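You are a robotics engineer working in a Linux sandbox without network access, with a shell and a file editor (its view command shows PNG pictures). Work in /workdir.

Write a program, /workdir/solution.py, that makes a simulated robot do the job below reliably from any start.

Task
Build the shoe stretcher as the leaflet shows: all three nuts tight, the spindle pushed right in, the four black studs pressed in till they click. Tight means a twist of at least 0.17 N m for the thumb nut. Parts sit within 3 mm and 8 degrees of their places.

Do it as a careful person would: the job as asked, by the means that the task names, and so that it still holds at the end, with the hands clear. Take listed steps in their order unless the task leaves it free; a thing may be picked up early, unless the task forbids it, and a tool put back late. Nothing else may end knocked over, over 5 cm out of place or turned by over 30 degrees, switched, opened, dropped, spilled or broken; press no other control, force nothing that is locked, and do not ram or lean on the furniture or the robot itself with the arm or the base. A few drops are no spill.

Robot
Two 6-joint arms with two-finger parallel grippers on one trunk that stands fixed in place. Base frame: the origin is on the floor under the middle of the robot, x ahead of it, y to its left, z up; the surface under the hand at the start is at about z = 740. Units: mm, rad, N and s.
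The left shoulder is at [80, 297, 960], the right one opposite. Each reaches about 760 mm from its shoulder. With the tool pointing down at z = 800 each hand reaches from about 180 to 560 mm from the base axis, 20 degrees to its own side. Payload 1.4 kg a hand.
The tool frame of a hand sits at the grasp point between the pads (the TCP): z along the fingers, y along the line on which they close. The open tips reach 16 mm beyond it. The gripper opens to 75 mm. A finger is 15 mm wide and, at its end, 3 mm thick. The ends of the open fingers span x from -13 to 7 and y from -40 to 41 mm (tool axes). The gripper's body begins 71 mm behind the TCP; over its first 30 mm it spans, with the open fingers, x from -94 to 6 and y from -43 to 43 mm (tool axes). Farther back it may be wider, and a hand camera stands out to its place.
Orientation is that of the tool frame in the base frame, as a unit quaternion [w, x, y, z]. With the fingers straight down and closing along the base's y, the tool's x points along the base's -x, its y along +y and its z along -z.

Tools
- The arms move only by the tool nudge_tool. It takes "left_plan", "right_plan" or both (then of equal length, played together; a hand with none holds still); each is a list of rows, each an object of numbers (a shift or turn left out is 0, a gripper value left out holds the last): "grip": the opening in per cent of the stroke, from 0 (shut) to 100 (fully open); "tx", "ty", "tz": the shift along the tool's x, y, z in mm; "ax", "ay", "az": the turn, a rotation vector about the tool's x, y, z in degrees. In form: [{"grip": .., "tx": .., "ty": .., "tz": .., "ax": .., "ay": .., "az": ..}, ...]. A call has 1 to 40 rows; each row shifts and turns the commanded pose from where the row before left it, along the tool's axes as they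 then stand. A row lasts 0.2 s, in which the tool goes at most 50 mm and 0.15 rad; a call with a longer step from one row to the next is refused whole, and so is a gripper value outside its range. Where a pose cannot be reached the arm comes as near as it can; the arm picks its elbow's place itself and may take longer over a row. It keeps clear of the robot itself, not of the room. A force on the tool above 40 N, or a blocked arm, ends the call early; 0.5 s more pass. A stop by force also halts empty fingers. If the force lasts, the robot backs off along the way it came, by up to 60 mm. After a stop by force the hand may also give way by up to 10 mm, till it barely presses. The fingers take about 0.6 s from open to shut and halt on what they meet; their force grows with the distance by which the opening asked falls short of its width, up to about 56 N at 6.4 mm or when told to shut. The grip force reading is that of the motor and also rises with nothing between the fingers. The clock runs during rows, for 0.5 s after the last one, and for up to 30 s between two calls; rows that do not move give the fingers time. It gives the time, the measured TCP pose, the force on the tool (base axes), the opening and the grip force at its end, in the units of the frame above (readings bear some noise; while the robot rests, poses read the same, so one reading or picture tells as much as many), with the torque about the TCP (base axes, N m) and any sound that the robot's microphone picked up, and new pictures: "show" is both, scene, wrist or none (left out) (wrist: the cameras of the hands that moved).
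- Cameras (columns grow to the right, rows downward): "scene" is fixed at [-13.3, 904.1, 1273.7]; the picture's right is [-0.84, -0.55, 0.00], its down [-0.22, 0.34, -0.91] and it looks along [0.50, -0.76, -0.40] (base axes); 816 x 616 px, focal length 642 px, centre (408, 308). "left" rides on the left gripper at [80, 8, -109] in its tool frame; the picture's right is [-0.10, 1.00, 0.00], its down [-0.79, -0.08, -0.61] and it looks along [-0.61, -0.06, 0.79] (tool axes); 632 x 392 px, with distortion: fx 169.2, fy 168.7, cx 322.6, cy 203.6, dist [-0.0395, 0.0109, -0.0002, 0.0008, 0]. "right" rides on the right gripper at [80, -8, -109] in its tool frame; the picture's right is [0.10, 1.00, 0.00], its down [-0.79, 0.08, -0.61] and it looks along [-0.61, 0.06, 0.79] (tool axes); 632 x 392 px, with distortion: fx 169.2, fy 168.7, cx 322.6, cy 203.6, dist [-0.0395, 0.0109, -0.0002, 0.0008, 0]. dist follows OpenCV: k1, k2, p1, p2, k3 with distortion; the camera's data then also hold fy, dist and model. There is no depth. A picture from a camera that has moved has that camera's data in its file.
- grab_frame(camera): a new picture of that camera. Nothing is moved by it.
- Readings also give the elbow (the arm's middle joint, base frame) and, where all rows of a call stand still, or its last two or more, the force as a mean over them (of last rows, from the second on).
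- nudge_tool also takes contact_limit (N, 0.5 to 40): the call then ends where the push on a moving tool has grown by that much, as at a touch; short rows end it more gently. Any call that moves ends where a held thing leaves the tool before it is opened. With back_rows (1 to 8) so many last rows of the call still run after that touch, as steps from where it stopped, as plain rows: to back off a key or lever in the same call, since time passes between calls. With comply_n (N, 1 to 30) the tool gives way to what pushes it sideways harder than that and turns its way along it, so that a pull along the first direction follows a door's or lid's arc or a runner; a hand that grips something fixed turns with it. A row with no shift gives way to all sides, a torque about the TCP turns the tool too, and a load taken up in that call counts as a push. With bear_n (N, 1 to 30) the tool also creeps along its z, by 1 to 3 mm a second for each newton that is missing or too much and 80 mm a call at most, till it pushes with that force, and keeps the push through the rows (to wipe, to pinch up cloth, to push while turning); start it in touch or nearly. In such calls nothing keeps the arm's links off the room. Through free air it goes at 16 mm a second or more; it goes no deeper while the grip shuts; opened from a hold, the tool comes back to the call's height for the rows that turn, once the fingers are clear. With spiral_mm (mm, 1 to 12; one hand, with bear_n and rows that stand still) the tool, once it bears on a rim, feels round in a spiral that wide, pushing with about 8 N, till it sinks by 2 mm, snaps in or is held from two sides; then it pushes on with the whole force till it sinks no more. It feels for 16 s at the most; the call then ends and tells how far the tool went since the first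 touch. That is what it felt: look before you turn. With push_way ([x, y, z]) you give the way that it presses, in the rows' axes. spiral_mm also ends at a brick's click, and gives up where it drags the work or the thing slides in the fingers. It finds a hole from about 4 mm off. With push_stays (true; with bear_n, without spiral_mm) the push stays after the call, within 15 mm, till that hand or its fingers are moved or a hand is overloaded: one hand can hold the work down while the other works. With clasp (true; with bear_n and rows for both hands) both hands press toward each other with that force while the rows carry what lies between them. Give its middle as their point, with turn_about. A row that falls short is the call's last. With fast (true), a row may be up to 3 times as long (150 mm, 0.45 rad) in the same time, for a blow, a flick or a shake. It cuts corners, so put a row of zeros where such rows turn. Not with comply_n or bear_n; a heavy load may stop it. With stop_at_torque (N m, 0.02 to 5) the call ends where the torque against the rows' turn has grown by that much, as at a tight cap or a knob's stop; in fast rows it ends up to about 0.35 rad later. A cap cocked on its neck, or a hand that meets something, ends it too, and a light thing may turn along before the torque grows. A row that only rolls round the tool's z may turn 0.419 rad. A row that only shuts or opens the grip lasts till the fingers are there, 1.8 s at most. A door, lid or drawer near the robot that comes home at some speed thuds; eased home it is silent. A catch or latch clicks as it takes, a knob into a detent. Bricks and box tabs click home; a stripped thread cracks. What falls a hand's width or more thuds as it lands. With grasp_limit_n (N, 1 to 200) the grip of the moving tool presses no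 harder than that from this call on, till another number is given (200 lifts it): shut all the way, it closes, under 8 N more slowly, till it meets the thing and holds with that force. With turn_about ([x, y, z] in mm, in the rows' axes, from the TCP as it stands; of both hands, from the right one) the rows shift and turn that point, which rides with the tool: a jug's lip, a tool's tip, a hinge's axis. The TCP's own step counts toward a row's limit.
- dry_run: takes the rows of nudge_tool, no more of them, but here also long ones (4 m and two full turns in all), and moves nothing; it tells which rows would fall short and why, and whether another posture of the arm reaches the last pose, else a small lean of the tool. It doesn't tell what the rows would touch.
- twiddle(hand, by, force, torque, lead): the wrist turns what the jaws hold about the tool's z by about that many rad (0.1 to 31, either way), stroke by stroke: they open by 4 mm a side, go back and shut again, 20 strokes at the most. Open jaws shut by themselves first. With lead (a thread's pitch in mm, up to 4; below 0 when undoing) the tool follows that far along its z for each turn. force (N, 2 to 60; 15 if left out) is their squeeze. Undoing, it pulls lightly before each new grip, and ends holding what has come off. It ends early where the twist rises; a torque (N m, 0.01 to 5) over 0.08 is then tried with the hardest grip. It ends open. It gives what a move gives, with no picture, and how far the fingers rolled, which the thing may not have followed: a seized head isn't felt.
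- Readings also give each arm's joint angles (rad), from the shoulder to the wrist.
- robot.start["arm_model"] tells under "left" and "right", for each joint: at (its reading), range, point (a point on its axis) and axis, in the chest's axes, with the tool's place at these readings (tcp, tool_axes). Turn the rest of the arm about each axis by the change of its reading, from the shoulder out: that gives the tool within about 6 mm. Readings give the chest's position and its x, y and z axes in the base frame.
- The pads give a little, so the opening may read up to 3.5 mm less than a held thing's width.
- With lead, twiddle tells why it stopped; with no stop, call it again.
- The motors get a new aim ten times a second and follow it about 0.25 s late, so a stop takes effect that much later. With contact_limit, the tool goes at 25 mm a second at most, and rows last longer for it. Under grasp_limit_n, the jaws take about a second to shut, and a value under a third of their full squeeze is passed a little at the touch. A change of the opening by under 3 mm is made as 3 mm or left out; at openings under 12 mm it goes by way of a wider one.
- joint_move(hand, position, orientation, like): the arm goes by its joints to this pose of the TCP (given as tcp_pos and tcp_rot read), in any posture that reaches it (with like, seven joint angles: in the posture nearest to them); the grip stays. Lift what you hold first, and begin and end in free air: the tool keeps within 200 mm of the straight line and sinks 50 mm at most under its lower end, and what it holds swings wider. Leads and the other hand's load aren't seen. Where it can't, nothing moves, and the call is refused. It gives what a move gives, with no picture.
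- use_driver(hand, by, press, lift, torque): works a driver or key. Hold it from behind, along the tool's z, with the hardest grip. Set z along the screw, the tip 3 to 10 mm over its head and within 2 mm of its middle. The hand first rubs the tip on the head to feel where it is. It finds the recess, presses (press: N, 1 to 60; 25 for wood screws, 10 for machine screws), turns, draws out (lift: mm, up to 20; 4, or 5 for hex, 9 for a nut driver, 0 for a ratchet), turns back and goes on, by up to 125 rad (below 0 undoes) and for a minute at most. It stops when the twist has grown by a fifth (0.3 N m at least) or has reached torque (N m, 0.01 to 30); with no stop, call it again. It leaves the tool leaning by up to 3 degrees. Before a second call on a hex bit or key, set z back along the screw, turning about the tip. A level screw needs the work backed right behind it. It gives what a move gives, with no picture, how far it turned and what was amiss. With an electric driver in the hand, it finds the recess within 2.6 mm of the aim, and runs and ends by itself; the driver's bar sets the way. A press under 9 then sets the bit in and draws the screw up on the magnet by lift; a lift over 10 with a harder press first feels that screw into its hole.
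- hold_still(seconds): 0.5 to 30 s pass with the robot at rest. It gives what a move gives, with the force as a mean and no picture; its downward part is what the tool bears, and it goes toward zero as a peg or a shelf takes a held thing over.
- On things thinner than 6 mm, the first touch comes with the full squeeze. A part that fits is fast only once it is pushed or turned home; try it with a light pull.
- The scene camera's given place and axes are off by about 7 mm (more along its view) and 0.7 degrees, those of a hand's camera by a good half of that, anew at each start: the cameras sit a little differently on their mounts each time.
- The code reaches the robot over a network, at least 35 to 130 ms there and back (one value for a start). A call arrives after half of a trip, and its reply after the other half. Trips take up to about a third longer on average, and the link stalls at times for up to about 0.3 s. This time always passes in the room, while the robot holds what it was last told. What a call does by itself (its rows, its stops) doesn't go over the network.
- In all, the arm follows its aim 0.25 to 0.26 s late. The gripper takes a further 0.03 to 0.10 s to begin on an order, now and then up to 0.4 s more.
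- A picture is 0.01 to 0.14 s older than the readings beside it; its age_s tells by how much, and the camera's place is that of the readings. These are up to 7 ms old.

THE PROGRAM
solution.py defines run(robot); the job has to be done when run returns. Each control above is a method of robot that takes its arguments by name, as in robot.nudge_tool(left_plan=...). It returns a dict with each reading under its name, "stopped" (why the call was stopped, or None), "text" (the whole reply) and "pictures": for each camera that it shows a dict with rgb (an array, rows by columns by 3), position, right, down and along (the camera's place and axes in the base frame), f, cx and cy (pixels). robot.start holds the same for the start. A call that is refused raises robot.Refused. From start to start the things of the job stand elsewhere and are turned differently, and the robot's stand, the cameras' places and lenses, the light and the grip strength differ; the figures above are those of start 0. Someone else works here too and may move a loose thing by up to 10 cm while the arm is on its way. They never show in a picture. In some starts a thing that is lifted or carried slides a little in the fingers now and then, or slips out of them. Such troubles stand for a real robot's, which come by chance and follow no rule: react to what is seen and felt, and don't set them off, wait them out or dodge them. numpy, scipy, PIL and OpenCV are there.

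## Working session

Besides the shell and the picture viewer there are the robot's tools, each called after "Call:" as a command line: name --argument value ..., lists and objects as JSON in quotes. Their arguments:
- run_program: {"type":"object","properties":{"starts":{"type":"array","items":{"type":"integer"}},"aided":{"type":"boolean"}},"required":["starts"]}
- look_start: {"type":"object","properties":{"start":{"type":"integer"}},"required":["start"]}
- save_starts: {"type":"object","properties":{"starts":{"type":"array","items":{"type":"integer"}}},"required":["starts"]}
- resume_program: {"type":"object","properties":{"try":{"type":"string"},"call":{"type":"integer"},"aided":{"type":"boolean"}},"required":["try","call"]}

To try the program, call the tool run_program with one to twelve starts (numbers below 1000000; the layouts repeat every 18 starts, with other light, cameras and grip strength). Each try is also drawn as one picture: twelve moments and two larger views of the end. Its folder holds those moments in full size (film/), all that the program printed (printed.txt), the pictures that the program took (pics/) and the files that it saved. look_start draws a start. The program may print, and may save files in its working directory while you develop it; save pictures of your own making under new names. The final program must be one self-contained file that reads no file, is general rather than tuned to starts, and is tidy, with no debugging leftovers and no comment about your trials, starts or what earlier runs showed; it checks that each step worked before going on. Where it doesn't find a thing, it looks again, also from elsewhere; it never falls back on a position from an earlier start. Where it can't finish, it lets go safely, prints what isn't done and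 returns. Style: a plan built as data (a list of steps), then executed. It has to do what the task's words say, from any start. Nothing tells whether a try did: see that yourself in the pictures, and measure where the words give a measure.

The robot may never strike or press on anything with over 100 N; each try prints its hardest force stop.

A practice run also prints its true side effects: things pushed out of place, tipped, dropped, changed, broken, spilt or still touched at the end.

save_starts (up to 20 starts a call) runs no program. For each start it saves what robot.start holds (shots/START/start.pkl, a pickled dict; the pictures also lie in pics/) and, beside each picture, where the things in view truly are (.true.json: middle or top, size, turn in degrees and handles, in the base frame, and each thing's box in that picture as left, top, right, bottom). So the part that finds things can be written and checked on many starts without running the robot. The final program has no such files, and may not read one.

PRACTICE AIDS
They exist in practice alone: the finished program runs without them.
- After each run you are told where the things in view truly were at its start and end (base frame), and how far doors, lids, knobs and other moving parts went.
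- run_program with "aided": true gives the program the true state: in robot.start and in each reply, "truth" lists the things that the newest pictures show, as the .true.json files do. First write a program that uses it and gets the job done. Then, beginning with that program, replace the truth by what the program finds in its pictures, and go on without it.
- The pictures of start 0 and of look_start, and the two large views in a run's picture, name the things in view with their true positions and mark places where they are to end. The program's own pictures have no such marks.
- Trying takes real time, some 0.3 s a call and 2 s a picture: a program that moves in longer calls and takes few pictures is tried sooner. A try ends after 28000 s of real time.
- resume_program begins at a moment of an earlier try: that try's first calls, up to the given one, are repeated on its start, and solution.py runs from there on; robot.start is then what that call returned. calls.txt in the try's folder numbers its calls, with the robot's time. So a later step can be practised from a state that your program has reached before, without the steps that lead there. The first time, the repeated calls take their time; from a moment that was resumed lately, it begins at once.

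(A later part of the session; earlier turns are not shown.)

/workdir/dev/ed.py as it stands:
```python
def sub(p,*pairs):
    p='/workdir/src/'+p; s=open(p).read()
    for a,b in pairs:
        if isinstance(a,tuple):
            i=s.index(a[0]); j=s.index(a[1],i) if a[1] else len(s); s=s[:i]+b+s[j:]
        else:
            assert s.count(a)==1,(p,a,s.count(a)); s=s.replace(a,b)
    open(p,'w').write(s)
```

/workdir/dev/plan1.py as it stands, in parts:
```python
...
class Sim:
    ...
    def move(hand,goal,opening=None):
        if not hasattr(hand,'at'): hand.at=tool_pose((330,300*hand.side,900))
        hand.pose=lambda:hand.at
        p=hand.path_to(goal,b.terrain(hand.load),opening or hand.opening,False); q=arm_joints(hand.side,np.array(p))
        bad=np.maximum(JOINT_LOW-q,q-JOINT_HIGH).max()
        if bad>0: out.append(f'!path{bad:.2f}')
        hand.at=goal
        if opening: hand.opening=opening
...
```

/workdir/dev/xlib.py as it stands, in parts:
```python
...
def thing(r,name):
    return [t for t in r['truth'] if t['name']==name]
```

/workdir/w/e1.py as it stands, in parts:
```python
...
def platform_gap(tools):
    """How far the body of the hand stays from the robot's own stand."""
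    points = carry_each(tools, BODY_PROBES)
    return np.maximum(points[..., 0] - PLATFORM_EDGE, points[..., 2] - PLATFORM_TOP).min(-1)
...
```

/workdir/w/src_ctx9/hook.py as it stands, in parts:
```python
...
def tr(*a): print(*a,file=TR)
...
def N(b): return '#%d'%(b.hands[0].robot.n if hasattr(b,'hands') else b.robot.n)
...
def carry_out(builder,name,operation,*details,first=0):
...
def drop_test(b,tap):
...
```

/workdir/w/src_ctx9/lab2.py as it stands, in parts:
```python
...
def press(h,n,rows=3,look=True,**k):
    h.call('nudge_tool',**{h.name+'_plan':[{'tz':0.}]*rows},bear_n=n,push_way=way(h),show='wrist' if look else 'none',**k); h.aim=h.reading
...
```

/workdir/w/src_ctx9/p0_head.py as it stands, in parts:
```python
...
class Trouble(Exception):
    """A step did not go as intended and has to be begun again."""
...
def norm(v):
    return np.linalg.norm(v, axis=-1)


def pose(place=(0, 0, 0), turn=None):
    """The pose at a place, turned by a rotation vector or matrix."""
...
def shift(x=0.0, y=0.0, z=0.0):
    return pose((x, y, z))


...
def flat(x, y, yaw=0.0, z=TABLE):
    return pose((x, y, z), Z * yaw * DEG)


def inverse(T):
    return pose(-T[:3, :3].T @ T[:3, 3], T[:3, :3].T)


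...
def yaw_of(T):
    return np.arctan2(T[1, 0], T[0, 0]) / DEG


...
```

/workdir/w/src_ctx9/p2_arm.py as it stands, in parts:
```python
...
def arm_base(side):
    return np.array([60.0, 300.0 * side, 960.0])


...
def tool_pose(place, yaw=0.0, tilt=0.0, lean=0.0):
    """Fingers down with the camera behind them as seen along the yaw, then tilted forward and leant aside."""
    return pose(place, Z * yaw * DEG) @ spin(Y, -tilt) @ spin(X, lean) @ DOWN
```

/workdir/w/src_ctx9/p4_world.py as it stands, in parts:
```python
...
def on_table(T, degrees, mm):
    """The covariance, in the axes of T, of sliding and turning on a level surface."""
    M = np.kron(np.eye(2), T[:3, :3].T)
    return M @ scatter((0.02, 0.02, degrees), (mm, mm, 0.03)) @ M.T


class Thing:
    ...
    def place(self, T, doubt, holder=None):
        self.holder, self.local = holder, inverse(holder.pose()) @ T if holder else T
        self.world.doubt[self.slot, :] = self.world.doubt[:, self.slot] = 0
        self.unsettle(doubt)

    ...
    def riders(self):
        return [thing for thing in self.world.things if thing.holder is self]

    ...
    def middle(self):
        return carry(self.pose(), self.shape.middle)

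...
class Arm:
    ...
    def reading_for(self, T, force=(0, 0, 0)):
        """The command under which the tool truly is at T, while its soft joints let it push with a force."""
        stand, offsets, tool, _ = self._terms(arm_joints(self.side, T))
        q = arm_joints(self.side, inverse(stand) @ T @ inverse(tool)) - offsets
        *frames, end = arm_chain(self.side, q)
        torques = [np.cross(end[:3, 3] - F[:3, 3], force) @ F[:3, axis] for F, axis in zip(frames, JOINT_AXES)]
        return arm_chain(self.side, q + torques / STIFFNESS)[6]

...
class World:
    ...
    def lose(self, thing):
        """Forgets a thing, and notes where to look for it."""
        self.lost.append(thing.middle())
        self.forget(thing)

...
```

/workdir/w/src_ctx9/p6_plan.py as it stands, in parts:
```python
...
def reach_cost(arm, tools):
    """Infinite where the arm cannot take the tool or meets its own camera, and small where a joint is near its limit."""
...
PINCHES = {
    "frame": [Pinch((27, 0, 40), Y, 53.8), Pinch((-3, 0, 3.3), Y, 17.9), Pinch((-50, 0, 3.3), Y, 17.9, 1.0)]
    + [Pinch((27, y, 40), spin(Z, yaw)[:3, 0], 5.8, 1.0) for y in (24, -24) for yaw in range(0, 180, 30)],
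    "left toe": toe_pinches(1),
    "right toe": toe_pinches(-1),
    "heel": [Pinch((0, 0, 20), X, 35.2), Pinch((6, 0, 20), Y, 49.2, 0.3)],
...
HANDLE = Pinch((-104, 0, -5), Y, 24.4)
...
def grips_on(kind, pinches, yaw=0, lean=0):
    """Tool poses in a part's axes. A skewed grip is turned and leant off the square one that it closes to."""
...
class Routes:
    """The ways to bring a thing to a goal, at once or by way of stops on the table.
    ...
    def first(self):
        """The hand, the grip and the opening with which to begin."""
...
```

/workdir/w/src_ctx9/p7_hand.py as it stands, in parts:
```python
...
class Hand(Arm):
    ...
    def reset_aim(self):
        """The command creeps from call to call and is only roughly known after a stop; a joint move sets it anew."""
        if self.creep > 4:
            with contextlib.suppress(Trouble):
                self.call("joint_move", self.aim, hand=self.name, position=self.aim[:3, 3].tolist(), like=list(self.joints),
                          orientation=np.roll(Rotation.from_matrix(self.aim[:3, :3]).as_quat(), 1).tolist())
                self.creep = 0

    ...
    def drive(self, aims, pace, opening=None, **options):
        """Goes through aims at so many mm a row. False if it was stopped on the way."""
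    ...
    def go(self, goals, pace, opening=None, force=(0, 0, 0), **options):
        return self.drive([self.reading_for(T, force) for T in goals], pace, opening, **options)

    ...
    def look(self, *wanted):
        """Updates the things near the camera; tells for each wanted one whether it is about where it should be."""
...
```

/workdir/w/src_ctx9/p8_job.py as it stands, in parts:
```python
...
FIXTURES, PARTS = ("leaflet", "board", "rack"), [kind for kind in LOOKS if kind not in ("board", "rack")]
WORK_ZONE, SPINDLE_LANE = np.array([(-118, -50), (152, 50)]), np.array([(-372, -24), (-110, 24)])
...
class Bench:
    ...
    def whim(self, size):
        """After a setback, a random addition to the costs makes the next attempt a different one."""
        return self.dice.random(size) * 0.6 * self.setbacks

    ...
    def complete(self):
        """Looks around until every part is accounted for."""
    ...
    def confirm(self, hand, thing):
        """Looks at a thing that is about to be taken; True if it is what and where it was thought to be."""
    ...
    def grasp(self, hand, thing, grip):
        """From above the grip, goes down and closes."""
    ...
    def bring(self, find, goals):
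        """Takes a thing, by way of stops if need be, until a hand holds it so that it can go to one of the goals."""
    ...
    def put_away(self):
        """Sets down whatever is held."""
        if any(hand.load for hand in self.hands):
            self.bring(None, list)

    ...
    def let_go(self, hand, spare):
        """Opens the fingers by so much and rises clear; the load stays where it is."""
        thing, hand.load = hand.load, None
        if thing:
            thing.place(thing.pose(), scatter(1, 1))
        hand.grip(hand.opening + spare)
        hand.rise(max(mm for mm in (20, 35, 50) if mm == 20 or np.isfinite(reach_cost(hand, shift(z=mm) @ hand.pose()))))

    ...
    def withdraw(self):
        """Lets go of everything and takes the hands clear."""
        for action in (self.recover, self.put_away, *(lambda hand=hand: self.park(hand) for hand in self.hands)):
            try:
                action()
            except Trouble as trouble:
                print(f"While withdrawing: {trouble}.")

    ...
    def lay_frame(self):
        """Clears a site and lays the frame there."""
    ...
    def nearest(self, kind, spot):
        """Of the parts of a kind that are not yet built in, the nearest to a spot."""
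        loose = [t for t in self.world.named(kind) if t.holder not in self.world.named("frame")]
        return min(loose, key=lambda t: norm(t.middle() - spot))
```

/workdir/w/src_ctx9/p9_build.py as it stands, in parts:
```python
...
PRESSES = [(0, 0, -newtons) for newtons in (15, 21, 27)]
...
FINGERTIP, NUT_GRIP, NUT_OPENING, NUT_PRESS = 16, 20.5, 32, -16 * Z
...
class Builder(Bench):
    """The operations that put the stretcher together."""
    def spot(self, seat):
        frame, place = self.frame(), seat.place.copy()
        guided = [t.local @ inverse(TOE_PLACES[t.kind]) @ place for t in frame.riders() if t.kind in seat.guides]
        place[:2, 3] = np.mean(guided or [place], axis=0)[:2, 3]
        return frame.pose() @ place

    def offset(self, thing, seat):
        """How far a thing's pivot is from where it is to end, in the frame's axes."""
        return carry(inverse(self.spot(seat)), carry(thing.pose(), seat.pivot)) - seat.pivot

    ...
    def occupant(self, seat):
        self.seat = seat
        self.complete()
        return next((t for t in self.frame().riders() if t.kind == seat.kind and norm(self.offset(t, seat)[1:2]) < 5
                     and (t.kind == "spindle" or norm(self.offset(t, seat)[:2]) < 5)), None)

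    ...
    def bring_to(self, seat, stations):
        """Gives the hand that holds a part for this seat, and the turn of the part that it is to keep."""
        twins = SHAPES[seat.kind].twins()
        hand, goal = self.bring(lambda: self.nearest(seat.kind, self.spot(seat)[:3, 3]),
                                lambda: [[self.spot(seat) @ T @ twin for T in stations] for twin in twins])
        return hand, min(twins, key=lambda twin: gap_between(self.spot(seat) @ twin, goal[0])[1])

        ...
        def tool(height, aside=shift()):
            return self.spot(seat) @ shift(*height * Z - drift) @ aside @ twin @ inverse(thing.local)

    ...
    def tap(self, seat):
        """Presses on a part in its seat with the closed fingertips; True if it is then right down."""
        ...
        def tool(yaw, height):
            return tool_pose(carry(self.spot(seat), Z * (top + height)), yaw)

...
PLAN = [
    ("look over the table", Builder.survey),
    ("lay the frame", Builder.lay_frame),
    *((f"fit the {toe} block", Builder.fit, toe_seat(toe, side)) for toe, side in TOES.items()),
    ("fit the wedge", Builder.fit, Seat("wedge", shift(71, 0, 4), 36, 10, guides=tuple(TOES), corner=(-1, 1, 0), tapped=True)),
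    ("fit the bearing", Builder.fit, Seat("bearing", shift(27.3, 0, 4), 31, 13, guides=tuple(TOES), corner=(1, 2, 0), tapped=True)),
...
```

```bash
cd /workdir; sed -i "s#p='/workdir/src/'+p;#p='/workdir/src/'+p+'.py'*(not p.endswith('.py'));#" dev/ed.py; cd dev; PYTHONPATH=. python ../w/e1.py; cat > ../w/e2.py <<'E'
from ed import sub
sub('p8_job',
('''        hand.grip(0)
        widths = [grip.width] if np.allclose(grip.tool, grip.square) else [pinch.width for pinch in PINCHES[thing.kind]]
        if not min(widths) - 4 < hand.opening + 1 < max(widths) + 4:
''','''        skewed = not np.allclose(grip.tool, grip.square)
        hand.grip(0, **{"grasp_limit_n": GENTLE_GRIP} if skewed else {})
        if not -4 - 12 * skewed < hand.opening + 1 - grip.width < 4 + 16 * skewed or hand.opening < 3:
'''),
('''        hand.grip(hand.opening + spare)
''','''        hand.grip(hand.opening + spare, grasp_limit_n=FULL_GRIP)
'''),
('WORK_ZONE, SPINDLE_LANE =','GENTLE_GRIP, FULL_GRIP = 25, 200\nWORK_ZONE, SPINDLE_LANE ='),
('''            if self.confirm(hand, thing):
''','''            if self.confirm(hand, thing) and np.isfinite(reach_cost(hand, thing.pose() @ grip.tool)):
'''),
('''    @staticmethod
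    def above(hand, tool):''','''    def seize(self, thing, goal):
        """Takes hold of a thing that is to be slid to a goal. Gives the hand."""
        hand, grip, opening = Routes(self, thing, [[thing.pose(), goal]], slid=True).first()
        self.move(hand, self.above(hand, thing.pose() @ grip.tool), opening)
        hand.look(*filter(None, [thing.holder]), thing)
        self.grasp(hand, thing, grip)
        return hand

    @staticmethod
    def above(hand, tool):'''),
('''        cost += 0.1 * np.maximum(reach - 465, 240 - reach).min(0).clip(0).sum(1) + 0.1 * (280 - spots[..., 0].min(1)).clip(0)
''','''        cost += 0.1 * np.maximum(reach - 465, 240 - reach).min(0).clip(0).sum(1) + 0.1 * (285 - spots[..., 0].min(1)).clip(0)
'''),
('''    def at_site(self, leeway=(25, 15)):''','''    def straighten(self, leeway=(25, 15)):
        """Slides the frame, with what it carries, back to its site if it has got too far from it."""
        if self.at_site(leeway):
            return
        self.put_away()
        frame = self.frame()
        hand = self.seize(frame, self.site)
        held, hand.load = frame.local, None
        frame.place(frame.pose(), on_table(frame.pose(), 3, 3))
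        hand.go([shift(z=1) @ self.site @ inverse(held)], 6)
        T = hand.pose() @ held
        frame.place(flat(*T[:2, 3], yaw_of(T)), on_table(self.site, 3, 3))
        self.let_go(hand, 14)
        if hand.look(frame) == [False]:
            self.world.lose(frame)
            raise Trouble("the frame did not slide along with the hand")

    def at_site(self, leeway=(25, 15)):'''),
)
sub('p9_build',
('PRESSES = [(0, 0, -newtons) for newtons in (15, 21, 27)]','PRESSES = [(0, 0, -newtons) for newtons in (19, 25, 30)]'),
('''        """Pushes at a tool pose with these forces, given in the frame's axes, or until a click; then eases off."""''',
'''        """Pushes at a tool pose with these forces, given in the frame's axes, or until a click; then eases off
        without pulling. Gives how far above the pose the tool has got."""'''),
('''        height = hand.pose()[2, 3]
        hand.go([tool], 10)
        return height - tool[2, 3]
''','''        height = hand.pose()[2, 3] - tool[2, 3]
        hand.go([shift(z=min(height, 0)) @ tool], 10, force=-2 * Z)
        return height
'''),
('''            if seat.clicks and height < seat.entry - 1 + attempt / 2:
                self.press(hand, seat, tool(1, aside), PRESSES)
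                if self.world.clicked or look() < 2.5:
                    return hand, twin
                height = seat.entry
''','''            if seat.clicks:
                if height < seat.entry - 1.8:
                    self.press(hand, seat, tool(1, aside), PRESSES[:2])
                    if self.world.clicked or (look() < 2.5 and norm(self.offset(thing, seat)[:2]) < 2):
                        return hand, twin
                height = seat.entry
'''),
('''        if not self.frame().riders() and not self.at_site():
            self.lay_frame()
''','''        if not self.frame().riders() and not self.at_site():
            self.lay_frame()
        elif not self.setbacks % 2 and not seat.clicks:
            self.straighten()
'''),
('''                options.append((cost.mean() - span / 40 + 0.5 * hand.parked, len(options), hand, yaws))
''','''                gap = platform_gap(np.array([hand.reading_for(tool_pose(centre, yaw), NUT_PRESS) for yaw in yaws])).min()
                cost = cost.mean() - span / 40 + 0.5 * hand.parked + max(15 - gap, 0) / 4 + 2 * self.whim(1)[0]
                options.append((cost, len(options), hand, yaws))
'''),
('''        hand.drive([hand.aim, hand.reading_for(tool(yaws[0], 1), NUT_PRESS)], 8, 0)
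        hand.go([tool(yaw, 1) for yaw in yaws[1:]], 30, force=NUT_PRESS, stop_at_torque=0.1)
''','''        def turn(pace, *yaws, **options):
            if not hand.go([tool(yaw, 1) for yaw in yaws], pace, force=NUT_PRESS, **options) and not hand.stopped:
                raise Trouble("the hand cannot follow the nut round")

        hand.drive([hand.aim, hand.reading_for(tool(yaws[0], 1), NUT_PRESS)], 8, 0)
        turn(30, *yaws[1:], stop_at_torque=0.1)
'''),
('''            hand.go([tool(yaw, 1)], 8, force=NUT_PRESS)
''','''            turn(8, yaw)
'''),
('''            hand.go([tool(yaw, 1)], 20, force=NUT_PRESS)
''','''            turn(20, yaw)
'''),
('''        if not self.occupant(seat):
            hand, twin = self.bring_to(seat, [shift(-195), shift(-88)])
''','''        if not self.occupant(seat):
            if not self.setbacks % 2:
                self.straighten((20, 7))
            hand, twin = self.bring_to(seat, [shift(-195), shift(-88)])
'''),
(('        grips = grips_on("spindle", [HANDLE])','        hand.look(self.frame(), spindle)'),
'''        hand = self.seize(spindle, self.spot(seat))
'''),
('''        except Trouble as trouble:
            print(f"Setback''','''        except (Trouble, ArithmeticError, LookupError, ValueError) as trouble:
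            print(f"Setback'''),
)
sub('p7_hand',
('''        self.text, self.joints = reply.get("text") or "", reply[f"{self.name}_joint angles"]''',
 '''        self.text, self.stopped = reply.get("text") or "", reply.get("stopped")
        self.joints = reply[f"{self.name}_joint angles"]'''),
('done = not reply["stopped"] and','done = not self.stopped and'),
('and not reply["stopped"]:\n            self.reset_aim()','and not self.stopped:\n            self.reset_aim()'),
)
sub('hook',
(('_insert=Builder.insert',None),''),
('''        except Trouble as trouble:
            tr(N(builder),'SETBACK',trouble); print(N(builder),name,':',trouble)
''','''        except (Trouble, ArithmeticError, LookupError, ValueError) as trouble:
            if not isinstance(trouble,Trouble):
                import traceback; tr('CRASH',traceback.format_exc()); print('CRASH')
            tr(N(builder),'SETBACK',trouble); print(N(builder),name,':',trouble)
'''),
('''    if START>=1000 and START<2000 and not ck: return drop_test(builder,tap)
''','''    if START>=1000 and START<2000 and not ck: return drop_test(builder,tap)
    if START>=2000 and START<3000 and not ck: return far_test(builder,tap)
'''),
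("os.makedirs('ck',exist_ok=True)\n_","_") if False else ('DROPS=[','''def far_test(b,tap):
    PLAN.append(('far',None)); carry_out(b,*PLAN[0])
    far=lambda:[t for t in b.world.things if t.kind in PARTS[1:] and not t.holder and min(norm((t.middle()-arm_base(s))[:2]) for s in (1,-1))>590]
    def fetch(b):
        b.put_away(); b.complete()
        while far():
            t=far()[0]; b.bring(lambda:b.nearest(t.kind,t.middle()),list); print('fetched',t.kind,tap.n); b.complete()
    print('ok' if carry_out(b,'far',fetch) else 'FAILED'); b.withdraw()
DROPS=['''),
)
E
PYTHONPATH=. python ../w/e2.py; cd ../src; cat lab.py build.py; python build.py lab hook; cd ../dev; export OMP_NUM_THREADS=1 OPENBLAS_NUM_THREADS=1; (python plan1.py 0 1 2 3 4 5 > ../w/pa.txt 2>&1 &); python plan1.py 6 7 8 9 10 11; sleep 10; cat ../w/pa.txt
```

```text
import pickle, time, os, io, sys
np.set_printoptions(precision=1,suppress=True,linewidth=200)
NAMES={'stretcher frame':'frame','heel block':'heel','wedge':'wedge','brass bearing':'bearing','link plate':'link','thumb nut':'nut','pressure stud':'stud','spindle board':'board','plug block':'rack','spindle':'spindle','left toe block':'left toe','right toe block':'right toe'}
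def truepose(t):
    k=NAMES[t['name']]; x,y,z=t['centre']
    return flat(x,y,t['yaw'],764. if k=='spindle' else t['foot_top_z'][0])
def drawview(view,objs,sc=2,screens=()):
    im=cv2.resize(np.clip(view.image[...,::-1]-20,0,255).astype(np.uint8),None,fx=sc,fy=sc,interpolation=cv2.INTER_CUBIC)
    for k,(sh,T) in enumerate(objs):
        o=view.outline(sh,T,[b for j,b in enumerate(objs) if j!=k]+list(screens),spacing=2.5)
        for (u,v),r in zip((o.pixels+.5)*sc-.5,o.rim): cv2.circle(im,(int(u*16),int(v*16)),10,(0,255,0) if r else (255,0,255),-1,cv2.LINE_AA,4)
    return im
def seed(world,truth):
    for t in truth:
        k=NAMES.get(t['name'])
        if k and not any(u.kind==k and norm(u.pose()[:2,3]-t['centre'][:2])<12 for u in world.things):
            T=truepose(t); d=on_table(T,.6,1.)
            if k in('spindle','link','stud'): d=d+scatter(.3,.3)
            Thing(world,k,T,d)
def show(T): return f'{T[:3,3].round()} y{yaw_of(T):.0f}'+(f' up{T[2,:3]}' if T[2,2]<.98 else '')
def showtool(T): return f'{T[:3,3].round()} z{T[:3,2]} yaw{yaw_of(T@DOWN):.0f}'
import sys,glob
parts=''.join(open(f).read() for f in sorted(glob.glob('/workdir/src/p[0-9]*.py')))
open('/workdir/dev/core.py','w').write(parts)
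if len(sys.argv)>1:
    extra=''.join('\n\n'+open(f'/workdir/src/{a}.py').read() for a in sys.argv[1:] if a!='final')
    open('/workdir/solution.py','w').write(parts+extra)
6 34s frame:r10 >(410,60,-82) right:r0 left :r10 wedge:l0 >(310,-50,120) wedge:r0 beari:l10 heel:l10 link:l0 nut:l0 s200 nut:r0 s200 nut:r0 >(310,-10,150) nut:l0 s200 spind:l0 stud:r10 stud:r10 stud:r10 stud:r10
7 46s frame:r10 >(360,-10,-90) right:r0 left :r18~23 >(449,-260,90) left :r0 wedge:l0 >(370,220,60) wedge:l10 beari:l56~20 >(370,220,30) beari:l0 heel:r20 link:l10 nut:r0 s200 nut:r0 s200 nut:r0 s200 spind:l15 stud:r0 stud:r0 stud:r0 stud:r0
8 46s beari:l0 >(420,250,0) heel:l10 >(420,330,0) frame:l0 >(420,70,-90) right:r0 left :r52~43 >(529,-140,90) left :r10 wedge:l0 >(490,250,90) wedge:l0 beari:l0 heel:l0 link:l20o11 nut:r30 s200 nut:r10 s200 nut:r30 s200 spind:l31 stud:r0 stud:r0 stud:r0 stud:r0
9 33s beari:l0 >(450,220,90) wedge:r0 >(450,-220,0) frame:l40 >(380,40,-90) right:r0 left :r20 >(509,-290,90) left :r0 wedge:r0 >(450,-220,90) wedge:r0 beari:l0 heel:l0 link:l10 nut:r0 s200 nut:r0 s200 nut:r20 s200 spind:l15 stud:r0 stud:r0 stud:r0 stud:r0
10 34s frame:l10 >(410,60,-90) right:r0 left :r20 wedge:l0 beari:l0 heel:l0 link:l0 nut:r0 s200 nut:r0 s200 nut:r0 >(310,0,0) nut:l0 s200 spind:l15 stud:r0 stud:r0 stud:r0 stud:r0
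11 34s frame:r0 >(370,50,-90) right:r10 left :r30 >(489,-290,90) left :r0 wedge:l0 >(420,230,90) wedge:l0 beari:l0 heel:l40 >(420,250,0) heel:l0 link:l20o11 nut:r0 s200 nut:r0 s200 nut:r20 s200 spind:l30 stud:r0 stud:r0 stud:r0 stud:r0
0 49s frame:l0 >(380,120,-90) right:r10 >(510,-230,120) right:r10 left :r25~15 >(501,-0,-90) left :l10 wedge:l0 >(490,220,90) wedge:l0 beari:l52~28 >(490,220,0) beari:l0 heel:l0 link:l20o11 nut:r0 s200 nut:r10 s200 nut:r0 >(400,-90,120) nut:l0 s200 spind:l30 stud:r0 stud:r0 stud:r0 stud:r0
1 36s beari:l0 >(410,220,0) frame:r10 >(340,0,-90) right:r0 left :r0 wedge:l0 >(450,50,60) wedge:l0 beari:l0 heel:r10 link:l10 nut:r0 s200 nut:r0 s200 nut:r0 s200 spind:l15 stud:r10 stud:r10 stud:r10 stud:r10
2 31s beari:l10 >(530,220,-90) frame:l0 >(300,0,-90) right:r0 left :r0 wedge:l0 beari:l0 heel:l10 link:l0 nut:r0 s80 nut:r0 s200 nut:r0 s200 spind:l0 stud:r20 stud:r20 stud:r10 stud:r10
3 31s frame:r0 >(330,-40,-82) right:r0 left :r0 wedge:r10 beari:l30 >(440,0,-60) beari:r0 heel:r10 link:l0 nut:r0 s160 nut:r0 s200 nut:r0 s200 spind:l0 stud:r10 stud:r10 stud:r0 stud:r0
4 32s frame:r0 >(320,0,-90) right:r0 left :r20 >(480,-170,120) left :r0 wedge:l0 beari:l10 heel:l20 link:l0 nut:r0 s120 nut:r0 s200 nut:r0 s200 spind:l15 stud:r0 stud:r0 stud:r0 stud:r0
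5 39s frame:r30 >(420,-20,-82) right:r0 left :r15~15 wedge:l40 >(310,-50,120) wedge:r0 beari:l40 >(310,-50,180) beari:r0 heel:l0 link:l10 nut:l0 s200 nut:r0 s200 nut:r10 s200 spind:l15 stud:r0 stud:r0 stud:r0 stud:r0
```

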